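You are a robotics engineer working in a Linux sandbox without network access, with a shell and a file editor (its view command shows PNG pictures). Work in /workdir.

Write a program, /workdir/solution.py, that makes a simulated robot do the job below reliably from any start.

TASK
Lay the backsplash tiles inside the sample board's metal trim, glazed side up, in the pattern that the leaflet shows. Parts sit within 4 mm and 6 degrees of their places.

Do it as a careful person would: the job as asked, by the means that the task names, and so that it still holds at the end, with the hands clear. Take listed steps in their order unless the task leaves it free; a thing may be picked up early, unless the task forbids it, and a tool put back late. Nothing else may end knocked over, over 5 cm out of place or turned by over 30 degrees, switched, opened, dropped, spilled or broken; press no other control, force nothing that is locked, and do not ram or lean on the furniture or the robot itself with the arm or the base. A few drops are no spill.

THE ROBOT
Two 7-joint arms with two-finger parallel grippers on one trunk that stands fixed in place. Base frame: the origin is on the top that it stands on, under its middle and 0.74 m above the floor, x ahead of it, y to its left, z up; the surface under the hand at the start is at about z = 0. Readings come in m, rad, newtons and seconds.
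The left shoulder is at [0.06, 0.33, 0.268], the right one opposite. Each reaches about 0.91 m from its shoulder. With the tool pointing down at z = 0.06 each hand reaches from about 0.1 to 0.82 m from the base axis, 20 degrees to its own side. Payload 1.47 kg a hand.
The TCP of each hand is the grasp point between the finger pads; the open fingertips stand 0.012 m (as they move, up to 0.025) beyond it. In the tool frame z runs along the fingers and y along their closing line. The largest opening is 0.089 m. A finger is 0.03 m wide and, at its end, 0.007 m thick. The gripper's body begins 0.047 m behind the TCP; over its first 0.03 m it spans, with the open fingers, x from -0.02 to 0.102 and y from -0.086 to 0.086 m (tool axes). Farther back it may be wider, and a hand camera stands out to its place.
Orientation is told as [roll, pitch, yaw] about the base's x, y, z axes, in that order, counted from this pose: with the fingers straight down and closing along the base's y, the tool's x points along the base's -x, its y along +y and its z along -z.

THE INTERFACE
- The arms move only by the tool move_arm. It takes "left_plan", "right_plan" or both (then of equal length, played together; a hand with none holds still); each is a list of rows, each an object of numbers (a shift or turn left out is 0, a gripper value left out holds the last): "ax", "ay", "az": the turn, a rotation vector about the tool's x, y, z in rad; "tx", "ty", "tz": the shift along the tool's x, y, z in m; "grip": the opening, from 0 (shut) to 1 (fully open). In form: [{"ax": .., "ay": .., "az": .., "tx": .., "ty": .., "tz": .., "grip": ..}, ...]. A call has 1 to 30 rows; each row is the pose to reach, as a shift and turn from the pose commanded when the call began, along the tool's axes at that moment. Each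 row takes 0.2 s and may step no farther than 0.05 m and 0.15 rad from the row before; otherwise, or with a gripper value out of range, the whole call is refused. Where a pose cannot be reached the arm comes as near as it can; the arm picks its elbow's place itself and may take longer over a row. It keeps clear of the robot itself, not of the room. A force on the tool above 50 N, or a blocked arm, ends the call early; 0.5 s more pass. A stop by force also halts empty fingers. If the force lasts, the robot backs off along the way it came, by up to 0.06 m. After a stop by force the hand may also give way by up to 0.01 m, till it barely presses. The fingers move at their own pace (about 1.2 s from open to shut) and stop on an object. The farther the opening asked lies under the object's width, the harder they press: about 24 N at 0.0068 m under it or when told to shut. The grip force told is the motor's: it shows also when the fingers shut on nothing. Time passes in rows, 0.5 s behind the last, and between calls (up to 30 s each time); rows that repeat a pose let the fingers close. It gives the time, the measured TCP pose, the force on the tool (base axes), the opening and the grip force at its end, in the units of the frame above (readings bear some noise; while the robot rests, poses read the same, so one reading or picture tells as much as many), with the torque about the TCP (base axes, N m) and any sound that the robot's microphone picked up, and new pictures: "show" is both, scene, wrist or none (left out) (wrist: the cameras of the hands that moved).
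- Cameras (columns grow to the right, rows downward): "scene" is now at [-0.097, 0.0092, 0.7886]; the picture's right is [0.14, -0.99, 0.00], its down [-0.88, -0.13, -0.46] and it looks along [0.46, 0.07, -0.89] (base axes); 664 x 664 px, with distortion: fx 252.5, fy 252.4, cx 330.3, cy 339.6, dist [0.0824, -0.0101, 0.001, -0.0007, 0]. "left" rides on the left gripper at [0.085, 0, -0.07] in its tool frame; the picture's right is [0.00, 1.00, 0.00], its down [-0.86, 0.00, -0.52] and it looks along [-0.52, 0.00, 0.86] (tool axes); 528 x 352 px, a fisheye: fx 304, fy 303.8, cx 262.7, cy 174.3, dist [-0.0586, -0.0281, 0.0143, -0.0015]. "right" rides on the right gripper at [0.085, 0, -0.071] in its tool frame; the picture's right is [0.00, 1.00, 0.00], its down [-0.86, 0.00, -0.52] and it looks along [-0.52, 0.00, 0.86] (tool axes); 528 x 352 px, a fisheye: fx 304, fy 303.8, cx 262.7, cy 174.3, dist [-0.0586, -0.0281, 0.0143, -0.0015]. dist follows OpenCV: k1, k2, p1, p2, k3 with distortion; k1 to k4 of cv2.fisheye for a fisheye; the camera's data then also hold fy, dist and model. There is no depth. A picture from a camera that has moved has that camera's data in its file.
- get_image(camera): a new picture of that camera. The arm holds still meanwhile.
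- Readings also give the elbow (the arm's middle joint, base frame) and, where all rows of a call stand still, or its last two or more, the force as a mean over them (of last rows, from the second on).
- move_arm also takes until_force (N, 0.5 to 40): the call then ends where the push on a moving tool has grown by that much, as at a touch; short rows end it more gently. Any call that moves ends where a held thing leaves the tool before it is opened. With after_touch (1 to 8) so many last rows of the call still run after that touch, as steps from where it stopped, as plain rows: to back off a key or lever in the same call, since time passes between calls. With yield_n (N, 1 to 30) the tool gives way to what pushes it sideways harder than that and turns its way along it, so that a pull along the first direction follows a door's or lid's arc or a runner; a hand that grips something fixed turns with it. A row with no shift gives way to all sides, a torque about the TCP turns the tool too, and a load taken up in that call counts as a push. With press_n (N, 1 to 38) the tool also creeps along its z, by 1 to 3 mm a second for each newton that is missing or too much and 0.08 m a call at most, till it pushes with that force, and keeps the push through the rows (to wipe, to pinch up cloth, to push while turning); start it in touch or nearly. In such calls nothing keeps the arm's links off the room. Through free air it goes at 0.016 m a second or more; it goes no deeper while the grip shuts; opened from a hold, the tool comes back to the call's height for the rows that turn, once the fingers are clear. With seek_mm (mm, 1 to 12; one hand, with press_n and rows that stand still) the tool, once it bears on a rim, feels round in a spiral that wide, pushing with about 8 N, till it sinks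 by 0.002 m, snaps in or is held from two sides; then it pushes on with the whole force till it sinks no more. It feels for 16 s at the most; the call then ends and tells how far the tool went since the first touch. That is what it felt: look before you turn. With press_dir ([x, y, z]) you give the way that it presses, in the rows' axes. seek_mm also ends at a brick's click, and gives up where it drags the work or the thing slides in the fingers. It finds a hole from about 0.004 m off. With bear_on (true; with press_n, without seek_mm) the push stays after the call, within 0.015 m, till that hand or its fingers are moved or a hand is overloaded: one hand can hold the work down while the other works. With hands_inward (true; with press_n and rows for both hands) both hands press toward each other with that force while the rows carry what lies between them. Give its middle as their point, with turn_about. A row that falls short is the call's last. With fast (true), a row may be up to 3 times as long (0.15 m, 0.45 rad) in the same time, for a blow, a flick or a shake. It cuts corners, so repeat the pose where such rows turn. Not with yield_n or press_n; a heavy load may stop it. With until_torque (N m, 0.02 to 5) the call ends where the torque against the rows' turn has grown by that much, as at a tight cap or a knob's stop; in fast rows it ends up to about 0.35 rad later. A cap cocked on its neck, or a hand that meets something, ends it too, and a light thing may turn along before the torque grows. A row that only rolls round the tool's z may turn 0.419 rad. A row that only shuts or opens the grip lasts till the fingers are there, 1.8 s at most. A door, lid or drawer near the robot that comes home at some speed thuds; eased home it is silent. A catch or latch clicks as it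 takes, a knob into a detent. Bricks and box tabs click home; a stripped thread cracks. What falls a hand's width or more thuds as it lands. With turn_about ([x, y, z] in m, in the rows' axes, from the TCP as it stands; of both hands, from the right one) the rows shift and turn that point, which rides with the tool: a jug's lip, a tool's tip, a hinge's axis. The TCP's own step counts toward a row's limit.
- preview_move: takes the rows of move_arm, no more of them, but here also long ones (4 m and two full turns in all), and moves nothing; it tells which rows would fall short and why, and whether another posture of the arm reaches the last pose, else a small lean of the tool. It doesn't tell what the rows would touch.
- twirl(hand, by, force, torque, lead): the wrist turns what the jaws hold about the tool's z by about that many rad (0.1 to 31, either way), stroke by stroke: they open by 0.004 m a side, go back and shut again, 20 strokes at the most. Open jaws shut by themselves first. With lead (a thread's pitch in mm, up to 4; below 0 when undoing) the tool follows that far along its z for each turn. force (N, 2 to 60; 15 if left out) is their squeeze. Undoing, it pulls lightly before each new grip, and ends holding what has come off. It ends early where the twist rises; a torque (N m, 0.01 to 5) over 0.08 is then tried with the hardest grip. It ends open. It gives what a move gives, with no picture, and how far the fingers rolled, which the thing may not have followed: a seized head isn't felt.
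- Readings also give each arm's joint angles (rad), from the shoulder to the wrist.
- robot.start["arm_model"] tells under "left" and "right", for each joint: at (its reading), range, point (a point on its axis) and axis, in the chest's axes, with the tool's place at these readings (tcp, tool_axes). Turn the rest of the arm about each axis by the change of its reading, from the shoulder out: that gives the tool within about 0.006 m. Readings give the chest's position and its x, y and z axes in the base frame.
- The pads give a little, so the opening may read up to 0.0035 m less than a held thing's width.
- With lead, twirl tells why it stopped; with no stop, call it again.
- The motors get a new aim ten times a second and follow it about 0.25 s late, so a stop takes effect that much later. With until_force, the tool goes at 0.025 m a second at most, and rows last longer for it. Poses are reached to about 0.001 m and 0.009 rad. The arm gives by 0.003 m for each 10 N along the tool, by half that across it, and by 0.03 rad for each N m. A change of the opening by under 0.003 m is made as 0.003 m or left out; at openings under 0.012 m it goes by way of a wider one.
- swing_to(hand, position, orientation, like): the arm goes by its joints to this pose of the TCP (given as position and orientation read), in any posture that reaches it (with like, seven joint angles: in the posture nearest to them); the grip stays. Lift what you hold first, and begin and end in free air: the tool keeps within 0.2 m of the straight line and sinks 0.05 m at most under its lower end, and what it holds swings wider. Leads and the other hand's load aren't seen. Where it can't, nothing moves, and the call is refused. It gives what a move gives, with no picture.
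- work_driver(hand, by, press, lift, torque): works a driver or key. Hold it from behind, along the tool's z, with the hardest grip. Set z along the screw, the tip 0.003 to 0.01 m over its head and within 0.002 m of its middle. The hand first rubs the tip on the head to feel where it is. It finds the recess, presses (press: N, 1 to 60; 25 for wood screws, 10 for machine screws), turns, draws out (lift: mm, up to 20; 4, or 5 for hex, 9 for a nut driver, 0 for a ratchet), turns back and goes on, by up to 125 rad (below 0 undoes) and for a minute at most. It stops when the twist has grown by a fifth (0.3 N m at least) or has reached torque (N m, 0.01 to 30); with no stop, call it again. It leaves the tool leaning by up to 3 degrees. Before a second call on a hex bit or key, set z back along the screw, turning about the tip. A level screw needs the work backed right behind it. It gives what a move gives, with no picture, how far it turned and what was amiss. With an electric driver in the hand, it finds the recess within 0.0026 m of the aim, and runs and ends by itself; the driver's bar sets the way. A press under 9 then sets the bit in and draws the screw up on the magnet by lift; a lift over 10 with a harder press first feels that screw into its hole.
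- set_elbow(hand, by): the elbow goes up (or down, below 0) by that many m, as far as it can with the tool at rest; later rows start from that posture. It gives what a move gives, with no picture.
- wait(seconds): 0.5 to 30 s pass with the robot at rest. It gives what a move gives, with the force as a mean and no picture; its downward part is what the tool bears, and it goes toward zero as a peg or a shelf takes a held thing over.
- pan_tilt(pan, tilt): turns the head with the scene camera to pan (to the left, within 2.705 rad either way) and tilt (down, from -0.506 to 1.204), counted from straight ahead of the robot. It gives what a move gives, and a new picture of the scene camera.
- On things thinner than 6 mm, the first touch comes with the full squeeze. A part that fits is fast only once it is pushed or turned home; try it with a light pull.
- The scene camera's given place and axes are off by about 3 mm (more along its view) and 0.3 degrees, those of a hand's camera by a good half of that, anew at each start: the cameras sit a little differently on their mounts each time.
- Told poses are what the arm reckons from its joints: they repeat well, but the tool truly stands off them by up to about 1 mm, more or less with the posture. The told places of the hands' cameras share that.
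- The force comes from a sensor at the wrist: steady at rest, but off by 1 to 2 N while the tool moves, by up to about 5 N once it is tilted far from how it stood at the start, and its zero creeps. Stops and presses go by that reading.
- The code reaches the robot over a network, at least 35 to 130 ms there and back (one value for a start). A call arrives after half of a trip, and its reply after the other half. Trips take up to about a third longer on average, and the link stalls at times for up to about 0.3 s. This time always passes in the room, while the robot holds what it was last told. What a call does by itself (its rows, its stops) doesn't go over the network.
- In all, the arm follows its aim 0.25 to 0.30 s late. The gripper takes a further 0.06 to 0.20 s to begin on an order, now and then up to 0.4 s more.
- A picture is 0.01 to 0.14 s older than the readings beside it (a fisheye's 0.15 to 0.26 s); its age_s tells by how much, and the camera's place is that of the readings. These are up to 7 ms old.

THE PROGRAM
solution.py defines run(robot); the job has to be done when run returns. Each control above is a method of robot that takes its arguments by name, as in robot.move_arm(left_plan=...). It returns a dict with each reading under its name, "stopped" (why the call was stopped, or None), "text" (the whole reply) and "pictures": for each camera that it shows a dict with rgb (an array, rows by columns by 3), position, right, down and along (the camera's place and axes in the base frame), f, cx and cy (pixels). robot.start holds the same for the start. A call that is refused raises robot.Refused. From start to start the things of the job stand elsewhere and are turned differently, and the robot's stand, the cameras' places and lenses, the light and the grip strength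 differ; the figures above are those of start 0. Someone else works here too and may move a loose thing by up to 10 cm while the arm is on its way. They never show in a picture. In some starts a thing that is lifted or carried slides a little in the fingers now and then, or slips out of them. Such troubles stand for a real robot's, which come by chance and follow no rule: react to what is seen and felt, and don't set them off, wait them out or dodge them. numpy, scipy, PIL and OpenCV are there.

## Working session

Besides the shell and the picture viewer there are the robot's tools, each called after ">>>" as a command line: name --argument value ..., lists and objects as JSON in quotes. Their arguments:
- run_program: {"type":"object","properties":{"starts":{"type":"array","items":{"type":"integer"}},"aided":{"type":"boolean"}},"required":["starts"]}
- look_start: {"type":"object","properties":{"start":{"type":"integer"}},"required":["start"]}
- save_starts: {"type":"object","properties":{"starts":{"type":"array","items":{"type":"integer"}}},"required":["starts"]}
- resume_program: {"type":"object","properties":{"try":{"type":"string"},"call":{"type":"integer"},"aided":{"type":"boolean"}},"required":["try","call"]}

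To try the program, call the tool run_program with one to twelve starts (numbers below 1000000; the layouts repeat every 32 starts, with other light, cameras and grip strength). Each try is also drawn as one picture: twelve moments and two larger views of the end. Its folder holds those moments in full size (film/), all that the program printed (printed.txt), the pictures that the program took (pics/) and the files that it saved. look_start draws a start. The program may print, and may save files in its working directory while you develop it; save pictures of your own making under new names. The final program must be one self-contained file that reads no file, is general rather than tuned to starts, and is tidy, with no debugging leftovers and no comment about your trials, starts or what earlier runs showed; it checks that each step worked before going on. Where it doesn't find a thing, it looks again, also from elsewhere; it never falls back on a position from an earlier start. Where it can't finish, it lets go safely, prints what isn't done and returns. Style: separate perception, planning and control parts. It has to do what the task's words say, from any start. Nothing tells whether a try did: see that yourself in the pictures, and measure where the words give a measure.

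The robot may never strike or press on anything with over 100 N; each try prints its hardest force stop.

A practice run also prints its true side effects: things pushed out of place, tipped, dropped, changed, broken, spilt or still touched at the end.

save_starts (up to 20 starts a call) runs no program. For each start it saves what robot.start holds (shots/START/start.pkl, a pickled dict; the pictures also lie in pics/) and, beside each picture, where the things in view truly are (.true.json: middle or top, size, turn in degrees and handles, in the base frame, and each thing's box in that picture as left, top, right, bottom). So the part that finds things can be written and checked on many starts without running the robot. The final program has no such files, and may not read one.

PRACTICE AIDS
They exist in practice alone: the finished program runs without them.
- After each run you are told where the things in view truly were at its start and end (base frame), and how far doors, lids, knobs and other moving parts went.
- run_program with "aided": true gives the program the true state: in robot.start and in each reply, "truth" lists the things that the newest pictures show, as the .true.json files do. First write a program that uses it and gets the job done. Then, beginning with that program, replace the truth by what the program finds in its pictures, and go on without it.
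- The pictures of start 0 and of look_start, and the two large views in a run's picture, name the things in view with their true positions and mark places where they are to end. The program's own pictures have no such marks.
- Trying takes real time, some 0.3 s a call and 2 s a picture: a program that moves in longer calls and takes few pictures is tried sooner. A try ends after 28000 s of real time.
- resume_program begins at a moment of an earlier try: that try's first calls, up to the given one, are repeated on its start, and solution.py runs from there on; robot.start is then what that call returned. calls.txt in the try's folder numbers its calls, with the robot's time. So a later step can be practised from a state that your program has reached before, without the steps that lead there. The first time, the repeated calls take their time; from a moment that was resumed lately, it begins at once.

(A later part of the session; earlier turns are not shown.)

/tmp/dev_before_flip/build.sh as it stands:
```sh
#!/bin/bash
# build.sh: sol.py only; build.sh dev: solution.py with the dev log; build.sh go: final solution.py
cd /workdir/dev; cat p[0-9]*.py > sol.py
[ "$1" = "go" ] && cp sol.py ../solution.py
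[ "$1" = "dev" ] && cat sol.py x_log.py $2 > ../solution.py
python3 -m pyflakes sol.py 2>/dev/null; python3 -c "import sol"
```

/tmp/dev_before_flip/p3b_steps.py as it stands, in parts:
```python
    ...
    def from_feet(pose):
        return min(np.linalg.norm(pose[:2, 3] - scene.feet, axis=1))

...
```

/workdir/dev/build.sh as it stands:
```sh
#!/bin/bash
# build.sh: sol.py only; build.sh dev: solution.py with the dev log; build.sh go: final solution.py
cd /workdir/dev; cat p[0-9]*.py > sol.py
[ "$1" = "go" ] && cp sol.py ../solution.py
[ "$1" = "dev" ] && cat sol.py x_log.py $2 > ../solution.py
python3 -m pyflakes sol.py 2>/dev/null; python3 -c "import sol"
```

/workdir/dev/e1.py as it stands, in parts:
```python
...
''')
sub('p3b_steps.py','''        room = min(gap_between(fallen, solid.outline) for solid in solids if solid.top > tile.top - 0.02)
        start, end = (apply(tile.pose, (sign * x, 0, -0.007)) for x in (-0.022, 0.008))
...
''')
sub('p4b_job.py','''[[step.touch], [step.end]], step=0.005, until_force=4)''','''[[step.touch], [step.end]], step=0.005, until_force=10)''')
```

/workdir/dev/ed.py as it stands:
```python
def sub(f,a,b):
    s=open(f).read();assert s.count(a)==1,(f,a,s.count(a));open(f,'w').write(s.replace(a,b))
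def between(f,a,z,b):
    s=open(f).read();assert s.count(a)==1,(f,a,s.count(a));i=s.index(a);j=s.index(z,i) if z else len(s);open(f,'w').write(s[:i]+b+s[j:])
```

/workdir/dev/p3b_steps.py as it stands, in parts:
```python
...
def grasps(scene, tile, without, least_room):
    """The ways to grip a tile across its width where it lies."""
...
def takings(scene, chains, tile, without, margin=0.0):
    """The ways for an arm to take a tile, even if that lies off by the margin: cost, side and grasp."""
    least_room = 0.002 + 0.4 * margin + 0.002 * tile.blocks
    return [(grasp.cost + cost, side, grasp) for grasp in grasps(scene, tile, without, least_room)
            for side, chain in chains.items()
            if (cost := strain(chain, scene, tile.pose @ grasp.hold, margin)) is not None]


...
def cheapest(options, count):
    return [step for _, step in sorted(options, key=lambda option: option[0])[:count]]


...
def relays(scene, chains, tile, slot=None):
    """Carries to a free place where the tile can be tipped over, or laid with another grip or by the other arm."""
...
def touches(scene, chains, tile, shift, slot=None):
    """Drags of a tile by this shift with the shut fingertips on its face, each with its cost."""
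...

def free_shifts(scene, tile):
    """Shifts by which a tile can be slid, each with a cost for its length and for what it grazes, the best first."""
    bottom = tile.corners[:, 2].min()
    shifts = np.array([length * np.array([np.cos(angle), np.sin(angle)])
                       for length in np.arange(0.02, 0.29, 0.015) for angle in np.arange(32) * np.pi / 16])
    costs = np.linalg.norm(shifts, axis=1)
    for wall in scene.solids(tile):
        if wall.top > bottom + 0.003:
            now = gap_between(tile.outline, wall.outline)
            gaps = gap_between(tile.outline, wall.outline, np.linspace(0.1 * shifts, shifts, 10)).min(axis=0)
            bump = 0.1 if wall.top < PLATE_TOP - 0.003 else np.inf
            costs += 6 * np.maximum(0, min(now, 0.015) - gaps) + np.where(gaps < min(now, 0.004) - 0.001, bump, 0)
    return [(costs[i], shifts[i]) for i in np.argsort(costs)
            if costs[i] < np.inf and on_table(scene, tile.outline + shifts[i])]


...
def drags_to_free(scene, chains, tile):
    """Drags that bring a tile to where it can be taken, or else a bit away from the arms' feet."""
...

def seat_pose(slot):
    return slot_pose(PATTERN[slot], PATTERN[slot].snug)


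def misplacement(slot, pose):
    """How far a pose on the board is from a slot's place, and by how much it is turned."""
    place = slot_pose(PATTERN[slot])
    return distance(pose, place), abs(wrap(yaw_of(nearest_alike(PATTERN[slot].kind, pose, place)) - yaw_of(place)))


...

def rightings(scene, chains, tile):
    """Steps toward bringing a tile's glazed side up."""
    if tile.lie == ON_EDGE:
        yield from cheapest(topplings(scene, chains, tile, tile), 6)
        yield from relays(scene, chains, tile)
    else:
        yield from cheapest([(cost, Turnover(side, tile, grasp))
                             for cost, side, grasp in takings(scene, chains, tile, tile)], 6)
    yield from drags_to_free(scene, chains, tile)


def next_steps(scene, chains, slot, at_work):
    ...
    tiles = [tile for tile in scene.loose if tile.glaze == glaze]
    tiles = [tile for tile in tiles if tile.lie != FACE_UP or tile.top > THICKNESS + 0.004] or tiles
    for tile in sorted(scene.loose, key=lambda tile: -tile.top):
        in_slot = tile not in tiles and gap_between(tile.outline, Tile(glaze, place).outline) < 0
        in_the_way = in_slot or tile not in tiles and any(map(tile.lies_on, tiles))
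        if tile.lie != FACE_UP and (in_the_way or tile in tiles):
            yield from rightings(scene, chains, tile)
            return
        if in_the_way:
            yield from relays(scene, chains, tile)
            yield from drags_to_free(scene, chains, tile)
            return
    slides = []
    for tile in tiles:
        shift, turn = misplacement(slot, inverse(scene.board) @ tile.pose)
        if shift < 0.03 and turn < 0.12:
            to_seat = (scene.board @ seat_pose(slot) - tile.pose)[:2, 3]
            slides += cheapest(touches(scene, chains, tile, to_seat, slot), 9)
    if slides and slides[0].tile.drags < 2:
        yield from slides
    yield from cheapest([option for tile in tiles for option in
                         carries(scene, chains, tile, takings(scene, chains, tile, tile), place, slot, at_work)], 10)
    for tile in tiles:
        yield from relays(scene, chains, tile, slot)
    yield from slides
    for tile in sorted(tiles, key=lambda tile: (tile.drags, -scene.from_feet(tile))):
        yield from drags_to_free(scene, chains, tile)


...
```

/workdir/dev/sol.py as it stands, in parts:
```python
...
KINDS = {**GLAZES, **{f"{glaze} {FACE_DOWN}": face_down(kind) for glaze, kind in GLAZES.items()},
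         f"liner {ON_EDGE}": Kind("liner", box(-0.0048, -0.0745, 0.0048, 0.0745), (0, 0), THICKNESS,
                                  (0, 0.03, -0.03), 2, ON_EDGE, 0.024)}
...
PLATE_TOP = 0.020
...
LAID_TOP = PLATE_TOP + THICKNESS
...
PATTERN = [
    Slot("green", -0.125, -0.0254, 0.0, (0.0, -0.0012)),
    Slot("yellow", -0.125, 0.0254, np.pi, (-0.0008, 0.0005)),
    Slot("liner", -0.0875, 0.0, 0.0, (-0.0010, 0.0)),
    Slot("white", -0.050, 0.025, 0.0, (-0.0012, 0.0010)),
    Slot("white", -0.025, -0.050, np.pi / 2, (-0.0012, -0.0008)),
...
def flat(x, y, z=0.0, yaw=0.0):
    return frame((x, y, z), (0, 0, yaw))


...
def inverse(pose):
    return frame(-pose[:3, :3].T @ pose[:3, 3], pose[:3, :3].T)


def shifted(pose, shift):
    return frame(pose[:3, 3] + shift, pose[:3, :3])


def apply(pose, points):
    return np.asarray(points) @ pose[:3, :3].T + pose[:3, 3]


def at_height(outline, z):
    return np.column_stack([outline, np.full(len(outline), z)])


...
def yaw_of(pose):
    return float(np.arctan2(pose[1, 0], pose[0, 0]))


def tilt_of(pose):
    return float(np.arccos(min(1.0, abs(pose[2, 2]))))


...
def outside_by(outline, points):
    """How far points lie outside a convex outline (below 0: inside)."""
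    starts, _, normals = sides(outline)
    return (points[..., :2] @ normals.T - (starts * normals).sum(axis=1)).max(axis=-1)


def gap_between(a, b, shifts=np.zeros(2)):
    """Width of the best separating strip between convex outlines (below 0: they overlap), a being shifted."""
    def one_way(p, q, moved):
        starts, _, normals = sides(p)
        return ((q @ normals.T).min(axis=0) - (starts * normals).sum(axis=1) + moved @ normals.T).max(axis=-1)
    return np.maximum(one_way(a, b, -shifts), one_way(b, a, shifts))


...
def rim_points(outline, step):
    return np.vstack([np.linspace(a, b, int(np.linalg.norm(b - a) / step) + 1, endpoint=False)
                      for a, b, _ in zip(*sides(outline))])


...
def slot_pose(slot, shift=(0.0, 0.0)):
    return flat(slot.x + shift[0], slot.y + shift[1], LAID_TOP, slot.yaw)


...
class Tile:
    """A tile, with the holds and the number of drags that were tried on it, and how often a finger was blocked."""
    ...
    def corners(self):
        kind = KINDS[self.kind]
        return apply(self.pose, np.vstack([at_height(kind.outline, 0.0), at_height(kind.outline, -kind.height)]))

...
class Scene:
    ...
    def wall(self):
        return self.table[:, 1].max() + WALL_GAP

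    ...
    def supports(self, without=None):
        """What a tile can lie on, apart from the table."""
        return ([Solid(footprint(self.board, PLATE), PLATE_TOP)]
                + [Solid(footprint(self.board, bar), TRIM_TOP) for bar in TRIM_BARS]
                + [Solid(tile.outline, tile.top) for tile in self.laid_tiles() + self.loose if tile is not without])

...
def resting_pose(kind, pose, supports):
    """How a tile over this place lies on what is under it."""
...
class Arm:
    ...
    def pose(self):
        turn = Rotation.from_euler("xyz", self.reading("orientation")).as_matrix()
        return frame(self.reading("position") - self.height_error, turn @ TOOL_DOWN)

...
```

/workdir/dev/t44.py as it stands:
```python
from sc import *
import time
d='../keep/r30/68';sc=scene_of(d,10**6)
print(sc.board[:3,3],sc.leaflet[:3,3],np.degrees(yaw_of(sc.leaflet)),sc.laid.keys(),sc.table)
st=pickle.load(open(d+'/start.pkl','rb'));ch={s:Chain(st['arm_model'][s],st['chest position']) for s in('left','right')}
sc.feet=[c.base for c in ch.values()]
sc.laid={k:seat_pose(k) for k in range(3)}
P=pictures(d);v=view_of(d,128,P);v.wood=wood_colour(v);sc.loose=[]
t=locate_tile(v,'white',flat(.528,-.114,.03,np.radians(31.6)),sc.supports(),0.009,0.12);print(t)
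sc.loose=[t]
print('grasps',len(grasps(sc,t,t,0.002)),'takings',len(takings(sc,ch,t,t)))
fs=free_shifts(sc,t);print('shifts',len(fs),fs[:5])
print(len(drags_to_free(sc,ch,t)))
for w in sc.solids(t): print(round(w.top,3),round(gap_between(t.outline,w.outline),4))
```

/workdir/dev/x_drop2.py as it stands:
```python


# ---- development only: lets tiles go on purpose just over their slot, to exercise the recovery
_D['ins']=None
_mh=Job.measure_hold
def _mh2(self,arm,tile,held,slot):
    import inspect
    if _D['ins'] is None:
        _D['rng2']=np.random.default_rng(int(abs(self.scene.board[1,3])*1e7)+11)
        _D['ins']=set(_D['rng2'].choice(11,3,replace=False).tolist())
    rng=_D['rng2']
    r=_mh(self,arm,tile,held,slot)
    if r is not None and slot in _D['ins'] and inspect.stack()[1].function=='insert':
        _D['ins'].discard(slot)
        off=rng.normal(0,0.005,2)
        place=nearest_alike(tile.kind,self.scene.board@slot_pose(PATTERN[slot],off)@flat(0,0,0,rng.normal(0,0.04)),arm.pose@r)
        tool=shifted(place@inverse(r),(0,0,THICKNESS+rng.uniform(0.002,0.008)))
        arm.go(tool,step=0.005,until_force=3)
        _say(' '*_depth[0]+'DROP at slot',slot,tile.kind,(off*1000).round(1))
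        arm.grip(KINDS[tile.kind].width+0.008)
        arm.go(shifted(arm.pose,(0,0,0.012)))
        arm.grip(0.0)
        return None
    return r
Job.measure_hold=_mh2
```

```bash
cd /workdir/dev; cat ed.py; cat > e6.py <<'EOF'
from ed import *
F='p3b_steps.py'
sub(F,'''    shifts = np.array([length * np.array([np.cos(angle), np.sin(angle)])
                       for length in np.arange(0.02, 0.29, 0.015) for angle in np.arange(32) * np.pi / 16])
''','''    along_edges = [yaw_of(pose) + turn * np.pi / 2 for pose in (scene.board, scene.leaflet) for turn in range(4)]
    shifts = np.array([length * np.array([np.cos(angle), np.sin(angle)]) for length in np.arange(0.02, 0.29, 0.015)
                       for angle in [*np.arange(32) * np.pi / 16, *along_edges]])
''')
sub(F,'''            bump = 0.1 if wall.top < PLATE_TOP - 0.003 else np.inf
            costs += 6 * np.maximum(0, min(now, 0.015) - gaps) + np.where(gaps < min(now, 0.004) - 0.001, bump, 0)
''','''            closing = min(now, 0.004) - gaps
            bump = 0.1 if wall.top < PLATE_TOP - 0.003 else np.where(closing < 0.004, 0.3, np.inf)
            costs += 6 * np.maximum(0, min(now, 0.015) - gaps) + np.where(closing > 0.001, bump, 0)
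''')
sub(F,'''def seat_pose(slot):
    return slot_pose(PATTERN[slot], PATTERN[slot].snug)
''','''def seat_pose(scene, slot):
    """Where a slot's tile is left on the board: snug, until the last tile is in."""
    return slot_pose(PATTERN[slot], (0, 0) if len(PATTERN) - 1 in scene.laid else PATTERN[slot].snug)
''')
sub(F,'''def rightings(scene, chains, tile):''','''def slides(scene, chains, tile):
    """Drags that bring a tile into an open slot of its kind, if it lies nearly there."""
    for slot in scene.open_slots:
        shift, turn = misplacement(slot, inverse(scene.board) @ tile.pose)
        if PATTERN[slot].kind == tile.kind and shift < 0.03 and turn < 0.12:
            to_seat = (scene.board @ seat_pose(scene, slot) - tile.pose)[:2, 3]
            yield from cheapest(touches(scene, chains, tile, to_seat, slot), 9)


def is_sunk(tile):
    """Whether a tile on the board is in among the laid ones, rather than on top of them or of the trim."""
    return tile.pose[2, 3] < LAID_TOP + 0.007


def rightings(scene, chains, tile):''')
sub(F,'''        if in_the_way:
            yield from relays(scene, chains, tile)
''','''        if in_the_way:
            yield from slides(scene, chains, tile) if is_sunk(tile) and tile.drags < 4 else ()
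            yield from relays(scene, chains, tile)
''')
between(F,'    slides = []\n','    yield from cheapest([option for tile in tiles','''    for tile in tiles:
        yield from slides(scene, chains, tile) if is_sunk(tile) and tile.drags < 2 else ()
''')
sub(F,'''    yield from slides
    for tile in sorted(tiles, key=lambda tile: (tile.drags, -scene.from_feet(tile))):
''','''    for tile in tiles:
        yield from slides(scene, chains, tile)
    for tile in sorted(tiles, key=lambda tile: (tile.drags, -scene.from_feet(tile))):
''')
sub('p4b_job.py','seat_pose(slot)','seat_pose(self.scene, slot)')
EOF
python3 e6.py; sed -n '/^def next_steps/,/^def carry_height/p' p3b_steps.py; ./build.sh; sed -i 's/seat_pose(k)/slot_pose(PATTERN[k])/' t44.py; python3 t44.py | head -14
```

```text
def sub(f,a,b):
    s=open(f).read();assert s.count(a)==1,(f,a,s.count(a));open(f,'w').write(s.replace(a,b))
def between(f,a,z,b):
    s=open(f).read();assert s.count(a)==1,(f,a,s.count(a));i=s.index(a);j=s.index(z,i) if z else len(s);open(f,'w').write(s[:i]+b+s[j:])
def next_steps(scene, chains, slot, at_work):
    """Steps that bring a slot nearer to being filled, the preferred ones first. Dropped tiles come first."""
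    glaze = PATTERN[slot].kind
    place = scene.board @ slot_pose(PATTERN[slot])
    tiles = [tile for tile in scene.loose if tile.glaze == glaze]
    tiles = [tile for tile in tiles if tile.lie != FACE_UP or tile.top > THICKNESS + 0.004] or tiles
    for tile in sorted(scene.loose, key=lambda tile: -tile.top):
        in_slot = tile not in tiles and gap_between(tile.outline, Tile(glaze, place).outline) < 0
        in_the_way = in_slot or tile not in tiles and any(map(tile.lies_on, tiles))
        if tile.lie != FACE_UP and (in_the_way or tile in tiles):
            yield from rightings(scene, chains, tile)
            return
        if in_the_way:
            yield from slides(scene, chains, tile) if is_sunk(tile) and tile.drags < 4 else ()
            yield from relays(scene, chains, tile)
            yield from drags_to_free(scene, chains, tile)
            return
    for tile in tiles:
        yield from slides(scene, chains, tile) if is_sunk(tile) and tile.drags < 2 else ()
    yield from cheapest([option for tile in tiles for option in
                         carries(scene, chains, tile, takings(scene, chains, tile, tile), place, slot, at_work)], 10)
    for tile in tiles:
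        yield from relays(scene, chains, tile, slot)
    for tile in tiles:
        yield from slides(scene, chains, tile)
    for tile in sorted(tiles, key=lambda tile: (tile.drags, -scene.from_feet(tile))):
        yield from drags_to_free(scene, chains, tile)


def carry_height(scene, tile, hold):
[ 0.35 -0.07  0.  ] [ 0.58 -0.04 -0.  ] -93.29 dict_keys([0, 1]) [[-0.06 -0.62]
 [ 0.78 -0.62]
 [ 0.78  0.62]
 [-0.06  0.62]]
Tile(kind='white', pose=array([[ 0.81, -0.44,  0.38,  0.53],
       [ 0.5 ,  0.86, -0.07, -0.11],
       [-0.3 ,  0.25,  0.92,  0.03],
       [ 0.  ,  0.  ,  0.  ,  1.  ]]), quality=0.8387246278936207, holds=[], drags=0, blocks=0)
grasps 0 takings 0
shifts 14 [(np.float64(0.02), array([-0.  , -0.02])), (np.float64(0.020000000000000052), array([-0.  , -0.02])), (np.float64(0.035), array([-0.  , -0.03])), (np.float64(0.05031689300280982), array([-0.01, -0.03])), (np.float64(0.09485207507943509), array([-0.  , -0.05]))]
0
0.02 -0.0388
0.029 0.0416
0.029 0.0326
```

```bash
cd /workdir/dev; cat > e7.py <<'EOF'
from ed import *
F='p3b_steps.py'
sub(F,'''def slides(scene, chains, tile):
    """Drags that bring a tile into an open slot of its kind, if it lies nearly there."""
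    for slot in scene.open_slots:
''','''def slides(scene, chains, tile, slots):
    """Drags that bring a tile into one of these slots, if it lies nearly there."""
    for slot in slots:
''')
sub(F,'slides(scene, chains, tile) if is_sunk(tile) and tile.drags < 4','slides(scene, chains, tile, scene.open_slots) if is_sunk(tile) and tile.drags < 4')
sub(F,'slides(scene, chains, tile) if is_sunk(tile) and tile.drags < 2','slides(scene, chains, tile, [slot]) if is_sunk(tile) and tile.drags < 2')
sub(F,'yield from slides(scene, chains, tile)\n','yield from slides(scene, chains, tile, [slot])\n')
EOF
python3 e7.py; ./build.sh; cat >> t44.py <<'EOF'
for c,s in fs:
    m=Tile('white',resting_pose('white',shifted(t.pose,(*s,0)),sc.supports(t)))
    print(round(c,3),(s*1000).round(),len(grasps(sc,m,t,0.008)),len(takings(sc,ch,m,t,0.015)),len(takings(sc,ch,m,t,0.0)),len(touches(sc,ch,t,s)),round(np.degrees(tilt_of(m.pose))))
EOF
python3 t44.py | tail -15
```

```text
0.032 0.4264
0.02 [ -1. -20.] 0 0 0 5 21
0.02 [ -3. -20.] 0 0 0 5 22
0.035 [ -2. -35.] 0 0 0 5 21
0.05 [ -5. -35.] 0 0 0 5 22
0.095 [ -3. -50.] 0 0 0 5 21
0.117 [ -7. -49.] 0 0 0 5 22
0.327 [ -0. -20.] 0 0 0 5 21
0.347 [ -0. -35.] 0 0 0 4 21
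0.397 [ -0. -50.] 0 0 0 4 20
0.455 [ -4. -65.] 0 0 0 5 20
0.458 [ -0. -65.] 0 0 0 4 20
0.938 [ -4. -20.] 0 0 0 5 22
0.991 [ -7. -34.] 0 0 0 5 22
1.375 [-10. -49.] 0 0 0 5 23
```

```bash
cd /workdir/dev; cat > e8.py <<'EOF'
from ed import *
F='p3b_steps.py'
sub(F,'''def free_shifts(scene, tile):
    """Shifts by which a tile can be slid, each with a cost for its length and for what it grazes, the best first."""
    bottom = tile.corners[:, 2].min()
''','''def outline_below(tile, z):
    """The outline of that part of a tile which is lower than a height, or None if there is hardly any."""
    kind = KINDS[tile.kind]
    rim = rim_points(kind.outline, 0.003)
    points = apply(tile.pose, np.vstack([at_height(rim, 0.0), at_height(rim, -kind.height)]))
    low = points[points[:, 2] < z, :2]
    return cv2.convexHull(low.astype(np.float32))[:, 0].astype(float) if len(low) > 5 else None


def free_shifts(scene, tile):
    """Shifts by which a tile can be slid, each with a cost for its length and for what it grazes, the best first."""
''')
sub(F,'''        if wall.top > bottom + 0.003:
            now = gap_between(tile.outline, wall.outline)
            gaps = gap_between(tile.outline, wall.outline, np.linspace(0.1 * shifts, shifts, 10)).min(axis=0)
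''','''        if (outline := outline_below(tile, wall.top - 0.003)) is not None:
            now = gap_between(outline, wall.outline)
            gaps = gap_between(outline, wall.outline, np.linspace(0.1 * shifts, shifts, 10)).min(axis=0)
''')
EOF
python3 e8.py; ./build.sh; cat >> t44.py <<'EOF'
t0=time.time();D=drags_to_free(sc,ch,t);print(len(D),time.time()-t0)
for x in D[:4]: print(x.side,x.shift,x.touch[:3,3])
flat_t=Tile('white',flat(.3,-.3,.012,0.3));o=outline_below(flat_t,0.017);print(o,outside_by(o,np.array([.3,-.3])))
EOF
python3 t44.py | tail -62
```

```text
0.186 [ -10. -170.] 10 4 10 2 0
0.188 [ -22. -153.] 10 6 10 2 0
0.19 [-19. -93.] 6 6 9 5 18
0.2 [ -11. -185.] 10 8 10 2 0
0.204 [ -25. -168.] 10 10 10 2 0
0.207 [ -21. -108.] 8 10 13 5 13
0.213 [ -11. -200.] 10 10 10 2 0
0.219 [ -27. -183.] 10 10 10 2 0
0.223 [ -24. -123.] 8 9 12 2 12
0.226 [ -12. -215.] 10 10 10 2 0
0.234 [ -29. -198.] 10 10 10 2 0
0.237 [ -27. -137.] 8 6 12 2 0
0.239 [ -13. -230.] 10 10 10 2 0
0.249 [ -31. -213.] 10 10 10 2 0
0.251 [ -30. -152.] 10 10 11 2 0
0.251 [ -14. -245.] 10 10 10 2 0
0.263 [ -33. -228.] 10 10 10 2 0
0.264 [ -15. -260.] 10 10 10 2 0
0.268 [ -33. -167.] 10 10 10 2 0
0.276 [ -16. -275.] 10 10 10 2 0
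0.277 [ -36. -242.] 10 10 10 2 0
0.281 [ -36. -181.] 10 10 10 2 0
0.291 [ -38. -257.] 10 10 10 2 0
0.298 [ -39. -196.] 10 10 10 2 0
0.305 [ -40. -272.] 10 10 10 2 0
0.31 [ -42. -211.] 10 10 10 2 0
0.326 [ -45. -226.] 10 10 10 2 0
0.327 [ -0. -20.] 0 0 0 5 21
0.334 [ 3. 20.] 0 0 0 5 22
0.337 [ 4. 20.] 0 0 0 5 22
0.342 [ -48. -240.] 10 10 10 2 0
0.351 [ -0. -35.] 0 0 0 4 21
0.357 [ -51. -255.] 10 10 10 2 0
0.37 [ -54. -270.] 10 10 10 2 0
0.371 [ -0. -50.] 0 0 0 4 20
0.371 [ 5. 35.] 0 0 0 5 22
0.392 [ -0. -65.] 0 0 0 4 20
0.425 [ -8. -18.] 0 0 0 5 24
0.506 [ 3. 50.] 0 0 0 5 23
0.805 [ 0. 35.] 0 0 0 5 23
1.159 [ 4. 65.] 0 0 0 5 23
1.207 [ 5. 80.] 0 0 0 5 24
1.384 [-4. 20.] 0 0 0 5 24
1.491 [ 0. 50.] 0 0 0 5 24
20 0.8525047302246094
right [-0.02 -0.11] [ 0.53 -0.12  0.06]
right [-0.02 -0.11] [ 0.53 -0.12  0.06]
left [-0.02 -0.11] [ 0.53 -0.12  0.06]
right [-0.02 -0.12] [ 0.53 -0.12  0.06]
[[ 0.34 -0.34]
 [ 0.34 -0.34]
 [ 0.31 -0.25]
 [ 0.31 -0.25]
 [ 0.31 -0.25]
 [ 0.28 -0.25]
 [ 0.26 -0.26]
 [ 0.27 -0.27]
 [ 0.27 -0.29]
 [ 0.28 -0.32]
 [ 0.29 -0.35]
 [ 0.29 -0.35]
 [ 0.34 -0.34]] -0.024500013559714734
```

```bash
cd /workdir/dev; python3 - <<'EOF'
from ed import *
sub('p3b_steps.py','cv2.convexHull(low.astype(np.float32))[:, 0].astype(float) if','cv2.convexHull(np.int32(low * 1e4))[:, 0] / 1e4 if')
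EOF
./build.sh dev "x_drop.py x_drop2.py"; python3 t44.py | tail -22 | head -6; awk 'length>120' sol.py
```

```text
1.159 [ 4. 65.] 0 0 0 5 23
1.384 [-4. 20.] 0 0 0 5 24
1.508 [ 5. 80.] 0 0 0 5 24
20 0.9612159729003906
right [-0.02 -0.11] [ 0.53 -0.12  0.06]
right [-0.02 -0.11] [ 0.53 -0.12  0.06]
```

>>> run_program --starts '[64,68,62,66,70,71,73,74,76,77,78,80]'

```text
start 64: the program ran to its end; ended at 1576 s after 1278 calls; force stops 0; side effects: none; picture: runs/031_start64/film.png
truly, at the start (base frame, m): tile sample board middle [0.276, 0.047, 0.015], turned 178.0 degrees; angled tile middle [0.375, -0.184, 0.006], turned -20.0 degrees; angled tile middle [0.535, 0.438, 0.006], turned -91.0 degrees; liner tile middle [0.264, -0.367, 0.006], turned -92.0 degrees; mini subway tile middle [0.232, 0.308, 0.006], turned -126.0 degrees; mini subway tile middle [0.243, -0.222, 0.006], turned -87.0 degrees; flower tile middle [0.516, 0.342, 0.006], turned -92.0 degrees; mini subway tile middle [0.408, 0.296, 0.006], turned 129.0 degrees; mini subway tile middle [0.481, -0.161, 0.006], turned 26.0 degrees; liner tile middle [0.439, 0.557, 0.006], turned -136.0 degrees; angled tile middle [0.444, -0.333, 0.006], turned -36.0 degrees; angled tile middle [0.17, 0.431, 0.006], turned -72.0 degrees; leaflet middle [0.667, 0.072, 0.133], turned -90.0 degrees
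truly, at the end (base frame, m): tile sample board middle [0.276, 0.047, 0.015], turned 178.0 degrees; angled tile middle [0.402, 0.062, 0.026], turned -177.0 degrees; angled tile middle [0.542, 0.435, 0.006], turned -92.0 degrees; liner tile middle [0.264, -0.367, 0.006], turned -92.0 degrees; mini subway tile middle [0.232, 0.308, 0.006], turned -126.0 degrees; mini subway tile middle [0.243, -0.222, 0.006], turned -87.0 degrees; flower tile middle [0.516, 0.342, 0.006], turned -92.0 degrees; mini subway tile middle [0.408, 0.296, 0.006], turned 129.0 degrees; mini subway tile middle [0.482, -0.162, 0.006], turned 26.0 degrees; liner tile middle [0.439, 0.557, 0.006], turned -136.0 degrees; angled tile middle [0.42, -0.107, 0.006], turned -33.0 degrees; angled tile middle [0.17, 0.431, 0.006], turned -72.0 degrees
Not done: the yellow tile of step 2 couldn't be laid. Tiles not laid: 2 (yellow), 3 (liner), 4 (white), 5 (white), 6 (flower), 7 (white), 8 (white), 9 (liner), 10 (yellow), 11 (green).
{'carry': 22, 'drag': 11, 'turn_over': 0, 'topple': 0, 'set_down': 17, 'lose': 5, 'review': 19, 'check_board': 19, 'feels_laid': 0} blocked 95 stops 150

start 68: the program ran to its end; ended at 599 s after 376 calls; force stops 0; side effects: none; picture: runs/031_start68/film.png
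truly, at the start (base frame, m): tile sample board middle [0.352, -0.064, 0.015], turned 172.0 degrees; angled tile middle [0.313, -0.257, 0.006], turned -89.0 degrees; angled tile middle [0.502, 0.476, 0.006], turned -159.0 degrees; liner tile middle [0.407, -0.465, 0.006], turned 48.0 degrees; mini subway tile middle [0.363, 0.276, 0.006], turned -121.0 degrees; mini subway tile middle [0.227, -0.339, 0.006], turned 67.0 degrees; flower tile middle [0.501, 0.115, 0.006], turned 112.0 degrees; mini subway tile middle [0.594, 0.293, 0.006], turned 136.0 degrees; mini subway tile middle [0.473, -0.239, 0.006], turned -98.0 degrees; liner tile middle [0.185, 0.253, 0.006], turned 57.0 degrees; angled tile middle [0.485, -0.326, 0.006], turned 94.0 degrees; angled tile middle [0.342, 0.135, 0.006], turned 143.0 degrees; leaflet middle [0.669, -0.043, 0.133], turned -93.0 degrees
truly, at the end (base frame, m): tile sample board middle [0.352, -0.064, 0.015], turned 172.0 degrees; angled tile middle [0.224, -0.077, 0.026], turned -8.0 degrees; angled tile middle [0.231, -0.026, 0.026], turned 172.0 degrees; liner tile middle [0.44, -0.082, 0.026], turned 172.0 degrees; mini subway tile middle [0.386, -0.024, 0.026], turned -98.0 degrees; mini subway tile middle [0.306, -0.039, 0.026], turned -8.0 degrees; flower tile middle [0.355, -0.069, 0.026], turned 170.0 degrees; mini subway tile middle [0.322, -0.117, 0.026], turned 82.0 degrees; mini subway tile middle [0.4, -0.101, 0.026], turned -9.0 degrees; liner tile middle [0.266, -0.059, 0.026], turned -8.0 degrees; angled tile middle [0.473, -0.113, 0.026], turned -8.0 degrees; angled tile middle [0.48, -0.062, 0.026], turned 172.0 degrees
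All tiles are laid.
{'carry': 14, 'drag': 4, 'turn_over': 0, 'topple': 0, 'set_down': 0, 'lose': 6, 'review': 0, 'check_board': 1, 'feels_laid': 0} blocked 2 stops 25

start 62: the program ran to its end; ended at 739 s after 498 calls; force stops 0; side effects: none; picture: runs/031_start62/film.png
truly, at the start (base frame, m): tile sample board middle [0.316, -0.091, 0.015], turned -90.0 degrees; angled tile middle [0.282, -0.34, 0.006], turned -80.0 degrees; angled tile middle [0.423, 0.215, 0.006], turned -103.0 degrees; liner tile middle [0.413, -0.552, 0.006], turned -58.0 degrees; mini subway tile middle [0.127, 0.002, 0.006], turned 113.0 degrees; mini subway tile middle [0.297, -0.487, 0.006], turned 180.0 degrees; flower tile middle [0.506, -0.169, 0.006], turned 179.0 degrees; mini subway tile middle [0.512, 0.128, 0.006], turned -104.0 degrees; mini subway tile middle [0.443, -0.375, 0.006], turned -119.0 degrees; liner tile middle [0.507, 0.334, 0.006], turned 107.0 degrees; angled tile middle [0.565, -0.481, 0.006], turned -179.0 degrees; angled tile middle [0.158, 0.212, 0.006], turned 118.0 degrees; leaflet middle [0.679, -0.12, 0.133], turned -90.0 degrees
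truly, at the end (base frame, m): tile sample board middle [0.316, -0.091, 0.015], turned -90.0 degrees; angled tile middle [0.297, 0.034, 0.026], turned -90.0 degrees; angled tile middle [0.348, 0.034, 0.026], turned 90.0 degrees; liner tile middle [0.321, -0.177, 0.026], turned -90.0 degrees; mini subway tile middle [0.346, -0.039, 0.026], turned 90.0 degrees; mini subway tile middle [0.373, -0.114, 0.026], turned -180.0 degrees; flower tile middle [0.321, -0.09, 0.026], turned -180.0 degrees; mini subway tile middle [0.296, -0.14, 0.026], turned 90.0 degrees; mini subway tile middle [0.271, -0.066, 0.026], turned 0.0 degrees; liner tile middle [0.321, -0.002, 0.026], turned 90.0 degrees; angled tile middle [0.296, -0.217, 0.026], turned -90.0 degrees; angled tile middle [0.348, -0.216, 0.026], turned 90.0 degrees
All tiles are laid.
{'carry': 18, 'drag': 3, 'turn_over': 0, 'topple': 0, 'set_down': 0, 'lose': 9, 'review': 0, 'check_board': 1, 'feels_laid': 0} blocked 3 stops 31

start 66: the program ran to its end; ended at 591 s after 393 calls; force stops 0; side effects: none; picture: runs/031_start66/film.png
truly, at the start (base frame, m): tile sample board middle [0.324, 0.109, 0.015], turned -94.0 degrees; angled tile middle [0.254, -0.185, 0.006], turned -61.0 degrees; angled tile middle [0.472, 0.446, 0.006], turned -103.0 degrees; liner tile middle [0.441, -0.348, 0.006], turned 33.0 degrees; mini subway tile middle [0.325, 0.378, 0.006], turned -110.0 degrees; mini subway tile middle [0.261, -0.347, 0.006], turned 23.0 degrees; flower tile middle [0.524, 0.054, 0.006], turned 126.0 degrees; mini subway tile middle [0.484, 0.355, 0.006], turned -97.0 degrees; mini subway tile middle [0.423, -0.122, 0.006], turned 87.0 degrees; liner tile middle [0.478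, 0.572, 0.006], turned -60.0 degrees; angled tile middle [0.566, -0.225, 0.006], turned -64.0 degrees; angled tile middle [0.153, 0.494, 0.006], turned -26.0 degrees; leaflet middle [0.681, 0.07, 0.133], turned -89.0 degrees
truly, at the end (base frame, m): tile sample board middle [0.324, 0.109, 0.015], turned -94.0 degrees; angled tile middle [0.312, 0.236, 0.026], turned -94.0 degrees; angled tile middle [0.362, 0.233, 0.026], turned 86.0 degrees; liner tile middle [0.325, 0.023, 0.026], turned 86.0 degrees; mini subway tile middle [0.282, 0.137, 0.026], turned 177.0 degrees; mini subway tile middle [0.304, 0.061, 0.026], turned 86.0 degrees; flower tile middle [0.33, 0.109, 0.026], turned 87.0 degrees; mini subway tile middle [0.359, 0.157, 0.026], turned -93.0 degrees; mini subway tile middle [0.379, 0.082, 0.026], turned 177.0 degrees; liner tile middle [0.337, 0.197, 0.026], turned -94.0 degrees; angled tile middle [0.296, -0.015, 0.026], turned -93.0 degrees; angled tile middle [0.348, -0.017, 0.026], turned 86.0 degrees
All tiles are laid.
{'carry': 15, 'drag': 6, 'turn_over': 0, 'topple': 0, 'set_down': 0, 'lose': 7, 'review': 0, 'check_board': 1, 'feels_laid': 0} blocked 0 stops 28

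start 70: the program ran to its end; ended at 1865 s after 1425 calls; force stops 0; side effects: none; picture: runs/031_start70/film.png
truly, at the start (base frame, m): tile sample board middle [0.279, 0.124, 0.015], turned 91.0 degrees; angled tile middle [0.275, -0.155, 0.006], turned 154.0 degrees; angled tile middle [0.601, 0.38, 0.006], turned -67.0 degrees; liner tile middle [0.419, -0.385, 0.006], turned 114.0 degrees; mini subway tile middle [0.22, 0.345, 0.006], turned -91.0 degrees; mini subway tile middle [0.326, -0.27, 0.006], turned 73.0 degrees; flower tile middle [0.494, 0.136, 0.006], turned -100.0 degrees; mini subway tile middle [0.477, 0.245, 0.006], turned -81.0 degrees; mini subway tile middle [0.492, -0.112, 0.006], turned -86.0 degrees; liner tile middle [0.408, 0.569, 0.006], turned 149.0 degrees; angled tile middle [0.627, -0.241, 0.006], turned -76.0 degrees; angled tile middle [0.146, 0.48, 0.006], turned -130.0 degrees; leaflet middle [0.675, 0.031, 0.133], turned -91.0 degrees
truly, at the end (base frame, m): tile sample board middle [0.279, 0.124, 0.015], turned 91.0 degrees; angled tile middle [0.301, -0.002, 0.026], turned 91.0 degrees; angled tile middle [0.451, -0.029, 0.006], turned 59.0 degrees; liner tile middle [0.275, 0.034, 0.026], turned -89.0 degrees; mini subway tile middle [0.298, 0.171, 0.026], turned -89.0 degrees; mini subway tile middle [0.223, 0.144, 0.026], turned -179.0 degrees; flower tile middle [0.275, 0.121, 0.026], turned -89.0 degrees; mini subway tile middle [0.248, 0.07, 0.026], turned -89.0 degrees; mini subway tile middle [0.324, 0.098, 0.026], turned 1.0 degrees; liner tile middle [0.273, 0.211, 0.026], turned 94.0 degrees; angled tile middle [0.252, -0.003, 0.026], turned -89.0 degrees; angled tile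 middle [0.146, 0.48, 0.006], turned -130.0 degrees
Not done: the yellow tile of step 10 couldn't be laid. Tiles not laid: 10 (yellow), 11 (green).
{'carry': 31, 'drag': 14, 'turn_over': 3, 'topple': 0, 'set_down': 13, 'lose': 16, 'review': 14, 'check_board': 14, 'feels_laid': 0} blocked 72 stops 142

start 71: the program ran to its end; ended at 637 s after 415 calls; force stops 0; side effects: none; picture: runs/031_start71/film.png
truly, at the start (base frame, m): tile sample board middle [0.324, 0.003, 0.015], turned -94.0 degrees; angled tile middle [0.257, -0.251, 0.006], turned 136.0 degrees; angled tile middle [0.532, 0.37, 0.006], turned -108.0 degrees; liner tile middle [0.455, -0.51, 0.006], turned -160.0 degrees; mini subway tile middle [0.373, 0.304, 0.006], turned 95.0 degrees; mini subway tile middle [0.371, -0.28, 0.006], turned -157.0 degrees; flower tile middle [0.507, 0.107, 0.006], turned 139.0 degrees; mini subway tile middle [0.51, 0.228, 0.006], turned -173.0 degrees; mini subway tile middle [0.514, -0.073, 0.006], turned 22.0 degrees; liner tile middle [0.389, 0.527, 0.006], turned -114.0 degrees; angled tile middle [0.497, -0.332, 0.006], turned 150.0 degrees; angled tile middle [0.243, 0.262, 0.006], turned -83.0 degrees; leaflet middle [0.679, -0.055, 0.133], turned -89.0 degrees
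truly, at the end (base frame, m): tile sample board middle [0.324, 0.003, 0.015], turned -94.0 degrees; angled tile middle [0.314, 0.129, 0.026], turned -94.0 degrees; angled tile middle [0.295, -0.12, 0.026], turned -96.0 degrees; liner tile middle [0.337, 0.09, 0.026], turned -94.0 degrees; mini subway tile middle [0.301, -0.044, 0.026], turned 85.0 degrees; mini subway tile middle [0.282, 0.032, 0.026], turned 175.0 degrees; flower tile middle [0.329, 0.003, 0.026], turned -5.0 degrees; mini subway tile middle [0.379, -0.025, 0.026], turned 176.0 degrees; mini subway tile middle [0.36, 0.051, 0.026], turned 86.0 degrees; liner tile middle [0.325, -0.082, 0.026], turned 85.0 degrees; angled tile middle [0.366, 0.126, 0.026], turned 86.0 degrees; angled tile middle [0.346, -0.123, 0.026], turned 85.0 degrees
All tiles are laid.
{'carry': 16, 'drag': 5, 'turn_over': 0, 'topple': 1, 'set_down': 1, 'lose': 8, 'review': 0, 'check_board': 1, 'feels_laid': 0} blocked 0 stops 25

start 73: the program ran to its end; ended at 647 s after 412 calls; force stops 0; side effects: none; picture: runs/031_start73/film.png
truly, at the start (base frame, m): tile sample board middle [0.349, 0.0, 0.015], turned -90.0 degrees; angled tile middle [0.166, -0.185, 0.006], turned 126.0 degrees; angled tile middle [0.064, 0.121, 0.006], turned 156.0 degrees; liner tile middle [0.457, -0.347, 0.006], turned -2.0 degrees; mini subway tile middle [0.609, 0.287, 0.006], turned 100.0 degrees; mini subway tile middle [0.228, -0.348, 0.006], turned -84.0 degrees; flower tile middle [0.52, 0.038, 0.006], turned -115.0 degrees; mini subway tile middle [0.411, 0.242, 0.006], turned 80.0 degrees; mini subway tile middle [0.421, -0.22, 0.006], turned -85.0 degrees; liner tile middle [0.417, 0.457, 0.006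], turned -111.0 degrees; angled tile middle [0.555, -0.354, 0.006], turned -132.0 degrees; angled tile middle [0.243, 0.334, 0.006], turned -53.0 degrees; leaflet middle [0.665, -0.046, 0.133], turned -90.0 degrees
truly, at the end (base frame, m): tile sample board middle [0.348, 0.0, 0.015], turned -90.0 degrees; angled tile middle [0.328, 0.126, 0.026], turned -90.0 degrees; angled tile middle [0.329, -0.126, 0.026], turned -90.0 degrees; liner tile middle [0.355, 0.089, 0.026], turned 90.0 degrees; mini subway tile middle [0.304, 0.028, 0.026], turned 0.0 degrees; mini subway tile middle [0.33, -0.047, 0.026], turned -89.0 degrees; flower tile middle [0.355, 0.002, 0.026], turned -90.0 degrees; mini subway tile middle [0.38, 0.052, 0.026], turned 90.0 degrees; mini subway tile middle [0.405, -0.024, 0.026], turned 0.0 degrees; liner tile middle [0.354, -0.085, 0.026], turned 90.0 degrees; angled tile middle [0.38, 0.126, 0.026], turned 90.0 degrees; angled tile middle [0.38, -0.124, 0.026], turned 91.0 degrees
All tiles are laid.
{'carry': 16, 'drag': 3, 'turn_over': 0, 'topple': 0, 'set_down': 0, 'lose': 6, 'review': 1, 'check_board': 1, 'feels_laid': 0} blocked 0 stops 23

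start 74: the program ran to its end; ended at 631 s after 424 calls; force stops 0; side effects: none; picture: runs/031_start74/film.png
truly, at the start (base frame, m): tile sample board middle [0.367, 0.114, 0.015], turned -94.0 degrees; angled tile middle [0.132, -0.041, 0.006], turned -96.0 degrees; angled tile middle [0.362, 0.629, 0.006], turned -94.0 degrees; liner tile middle [0.318, -0.342, 0.006], turned -56.0 degrees; mini subway tile middle [0.168, 0.412, 0.006], turned -4.0 degrees; mini subway tile middle [0.157, -0.225, 0.006], turned 22.0 degrees; flower tile middle [0.534, 0.079, 0.006], turned -68.0 degrees; mini subway tile middle [0.51, 0.361, 0.006], turned -94.0 degrees; mini subway tile middle [0.435, -0.166, 0.006], turned 68.0 degrees; liner tile middle [0.528, 0.464, 0.006], turned 49.0 degrees; angled tile middle [0.621, -0.27, 0.006], turned 33.0 degrees; angled tile middle [0.334, 0.438, 0.006], turned -73.0 degrees; leaflet middle [0.679, 0.08, 0.133], turned -90.0 degrees
truly, at the end (base frame, m): tile sample board middle [0.367, 0.114, 0.015], turned -94.0 degrees; angled tile middle [0.392, -0.012, 0.026], turned 87.0 degrees; angled tile middle [0.407, 0.237, 0.026], turned 87.0 degrees; liner tile middle [0.368, 0.028, 0.026], turned -94.0 degrees; mini subway tile middle [0.345, 0.067, 0.026], turned -93.0 degrees; mini subway tile middle [0.423, 0.087, 0.026], turned -4.0 degrees; flower tile middle [0.373, 0.115, 0.026], turned -3.0 degrees; mini subway tile middle [0.401, 0.162, 0.026], turned -94.0 degrees; mini subway tile middle [0.324, 0.142, 0.026], turned 177.0 degrees; liner tile middle [0.379, 0.201, 0.026], turned 86.0 degrees; angled tile middle [0.339, -0.01, 0.026], turned -93.0 degrees; angled tile middle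 [0.357, 0.24, 0.026], turned -94.0 degrees
All tiles are laid.
{'carry': 15, 'drag': 6, 'turn_over': 0, 'topple': 0, 'set_down': 0, 'lose': 6, 'review': 0, 'check_board': 1, 'feels_laid': 0} blocked 1 stops 34

start 76: the program ran to its end; ended at 595 s after 407 calls; force stops 0; side effects: none; picture: runs/031_start76/film.png
truly, at the start (base frame, m): tile sample board middle [0.213, 0.013, 0.015], turned -95.0 degrees; angled tile middle [0.216, -0.233, 0.006], turned -67.0 degrees; angled tile middle [0.51, 0.294, 0.006], turned -88.0 degrees; liner tile middle [0.341, -0.458, 0.006], turned -96.0 degrees; mini subway tile middle [0.353, 0.263, 0.006], turned -84.0 degrees; mini subway tile middle [0.37, -0.332, 0.006], turned -100.0 degrees; flower tile middle [0.419, -0.036, 0.006], turned -164.0 degrees; mini subway tile middle [0.439, 0.097, 0.006], turned 157.0 degrees; mini subway tile middle [0.401, -0.152, 0.006], turned -17.0 degrees; liner tile middle [0.348, 0.363, 0.006], turned 75.0 degrees; angled tile middle [0.604, -0.357, 0.006], turned 50.0 degrees; angled tile middle [0.202, 0.311, 0.006], turned -114.0 degrees; leaflet middle [0.66, -0.024, 0.133], turned -90.0 degrees
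truly, at the end (base frame, m): tile sample board middle [0.213, 0.013, 0.015], turned -95.0 degrees; angled tile middle [0.204, 0.14, 0.026], turned -94.0 degrees; angled tile middle [0.183, -0.11, 0.026], turned -94.0 degrees; liner tile middle [0.213, -0.074, 0.026], turned -95.0 degrees; mini subway tile middle [0.171, 0.042, 0.026], turned 175.0 degrees; mini subway tile middle [0.191, -0.034, 0.026], turned -95.0 degrees; flower tile middle [0.22, 0.013, 0.026], turned 175.0 degrees; mini subway tile middle [0.249, 0.061, 0.026], turned 85.0 degrees; mini subway tile middle [0.268, -0.015, 0.026], turned -5.0 degrees; liner tile middle [0.226, 0.1, 0.026], turned 85.0 degrees; angled tile middle [0.256, 0.135, 0.026], turned 85.0 degrees; angled tile middle [0.235, -0.115, 0.026], turned 85.0 degrees
All tiles are laid.
{'carry': 14, 'drag': 5, 'turn_over': 0, 'topple': 0, 'set_down': 0, 'lose': 6, 'review': 0, 'check_board': 1, 'feels_laid': 0} blocked 2 stops 31

start 77: the program ran to its end; ended at 581 s after 392 calls; force stops 0; side effects: none; picture: runs/031_start77/film.png
truly, at the start (base frame, m): tile sample board middle [0.374, -0.067, 0.015], turned -2.0 degrees; angled tile middle [0.222, -0.405, 0.006], turned 88.0 degrees; angled tile middle [0.528, 0.271, 0.006], turned -75.0 degrees; liner tile middle [0.437, -0.461, 0.006], turned 64.0 degrees; mini subway tile middle [0.336, 0.162, 0.006], turned -92.0 degrees; mini subway tile middle [0.268, -0.259, 0.006], turned -129.0 degrees; flower tile middle [0.312, 0.237, 0.006], turned 81.0 degrees; mini subway tile middle [0.54, 0.188, 0.006], turned -85.0 degrees; mini subway tile middle [0.506, -0.317, 0.006], turned -173.0 degrees; liner tile middle [0.486, 0.459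, 0.006], turned -147.0 degrees; angled tile middle [0.382, -0.307, 0.006], turned 7.0 degrees; angled tile middle [0.289, 0.324, 0.006], turned 77.0 degrees; leaflet middle [0.678, -0.073, 0.133], turned -91.0 degrees
truly, at the end (base frame, m): tile sample board middle [0.374, -0.067, 0.015], turned -2.0 degrees; angled tile middle [0.5, -0.04, 0.026], turned 178.0 degrees; angled tile middle [0.25, -0.032, 0.026], turned 178.0 degrees; liner tile middle [0.285, -0.057, 0.026], turned 178.0 degrees; mini subway tile middle [0.4, -0.012, 0.026], turned -92.0 degrees; mini subway tile middle [0.346, -0.111, 0.026], turned -92.0 degrees; flower tile middle [0.373, -0.061, 0.026], turned 88.0 degrees; mini subway tile middle [0.421, -0.088, 0.026], turned 178.0 degrees; mini subway tile middle [0.324, -0.033, 0.026], turned 177.0 degrees; liner tile middle [0.46, -0.065, 0.026], turned 178.0 degrees; angled tile middle [0.498, -0.092, 0.026], turned -2.0 degrees; angled tile middle [0.247, -0.082, 0.026], turned -2.0 degrees
All tiles are laid.
{'carry': 14, 'drag': 5, 'turn_over': 0, 'topple': 0, 'set_down': 0, 'lose': 7, 'review': 0, 'check_board': 1, 'feels_laid': 0} blocked 2 stops 27

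start 78: the program ran to its end; ended at 645 s after 428 calls; force stops 0; side effects: none; picture: runs/031_start78/film.png
truly, at the start (base frame, m): tile sample board middle [0.205, 0.019, 0.015], turned -87.0 degrees; angled tile middle [0.178, -0.265, 0.006], turned -95.0 degrees; angled tile middle [0.496, 0.334, 0.006], turned -122.0 degrees; liner tile middle [0.286, -0.415, 0.006], turned -179.0 degrees; mini subway tile middle [0.447, 0.204, 0.006], turned -112.0 degrees; mini subway tile middle [0.416, -0.157, 0.006], turned 82.0 degrees; flower tile middle [0.409, 0.028, 0.006], turned -128.0 degrees; mini subway tile middle [0.272, 0.523, 0.006], turned -112.0 degrees; mini subway tile middle [0.396, -0.247, 0.006], turned 110.0 degrees; liner tile middle [0.334, 0.428, 0.006], turned -106.0 degrees; angled tile middle [0.386, -0.392, 0.006], turned 52.0 degrees; angled tile middle [0.182, 0.378, 0.006], turned 132.0 degrees; leaflet middle [0.629, -0.02, 0.133], turned -90.0 degrees
truly, at the end (base frame, m): tile sample board middle [0.205, 0.019, 0.015], turned -87.0 degrees; angled tile middle [0.18, 0.143, 0.026], turned -87.0 degrees; angled tile middle [0.191, -0.108, 0.026], turned -87.0 degrees; liner tile middle [0.216, -0.067, 0.026], turned -87.0 degrees; mini subway tile middle [0.235, 0.071, 0.026], turned -87.0 degrees; mini subway tile middle [0.16, 0.044, 0.026], turned 2.0 degrees; flower tile middle [0.211, 0.02, 0.026], turned -87.0 degrees; mini subway tile middle [0.189, -0.031, 0.026], turned 93.0 degrees; mini subway tile middle [0.263, -0.003, 0.026], turned -177.0 degrees; liner tile middle [0.208, 0.107, 0.026], turned 92.0 degrees; angled tile middle [0.232, 0.146, 0.026], turned 93.0 degrees; angled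 tile middle [0.243, -0.105, 0.026], turned 93.0 degrees
All tiles are laid.
{'carry': 16, 'drag': 3, 'turn_over': 0, 'topple': 0, 'set_down': 0, 'lose': 6, 'review': 0, 'check_board': 1, 'feels_laid': 0} blocked 0 stops 30

start 80: the program ran to its end; ended at 585 s after 386 calls; force stops 0; side effects: none; picture: runs/031_start80/film.png
truly, at the start (base frame, m): tile sample board middle [0.349, 0.0, 0.015], turned -90.0 degrees; angled tile middle [0.29, -0.283, 0.006], turned -171.0 degrees; angled tile middle [0.52, 0.296, 0.006], turned -94.0 degrees; liner tile middle [0.327, -0.44, 0.006], turned -99.0 degrees; mini subway tile middle [0.236, 0.242, 0.006], turned -53.0 degrees; mini subway tile middle [0.18, -0.226, 0.006], turned 85.0 degrees; flower tile middle [0.515, -0.071, 0.006], turned -118.0 degrees; mini subway tile middle [0.519, 0.148, 0.006], turned -157.0 degrees; mini subway tile middle [0.525, -0.198, 0.006], turned 176.0 degrees; liner tile middle [0.504, 0.501, 0.006], turned 177.0 degrees; angled tile middle [0.427, -0.293, 0.006], turned -165.0 degrees; angled tile middle [0.35, 0.357, 0.006], turned -107.0 degrees; leaflet middle [0.679, -0.02, 0.133], turned -90.0 degrees
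truly, at the end (base frame, m): tile sample board middle [0.349, 0.0, 0.015], turned -90.0 degrees; angled tile middle [0.329, 0.124, 0.026], turned -90.0 degrees; angled tile middle [0.329, -0.126, 0.026], turned -90.0 degrees; liner tile middle [0.354, -0.086, 0.026], turned -90.0 degrees; mini subway tile middle [0.405, -0.023, 0.026], turned 1.0 degrees; mini subway tile middle [0.33, -0.048, 0.026], turned 90.0 degrees; flower tile middle [0.354, 0.002, 0.026], turned -90.0 degrees; mini subway tile middle [0.381, 0.051, 0.026], turned 90.0 degrees; mini subway tile middle [0.304, 0.026, 0.026], turned -180.0 degrees; liner tile middle [0.354, 0.088, 0.026], turned 90.0 degrees; angled tile middle [0.381, 0.126, 0.026], turned 90.0 degrees; angled tile middle [0.381, -0.124, 0.026], turned 90.0 degrees
All tiles are laid.
{'carry': 15, 'drag': 5, 'turn_over': 0, 'topple': 0, 'set_down': 0, 'lose': 7, 'review': 0, 'check_board': 1, 'feels_laid': 0} blocked 0 stops 26
```

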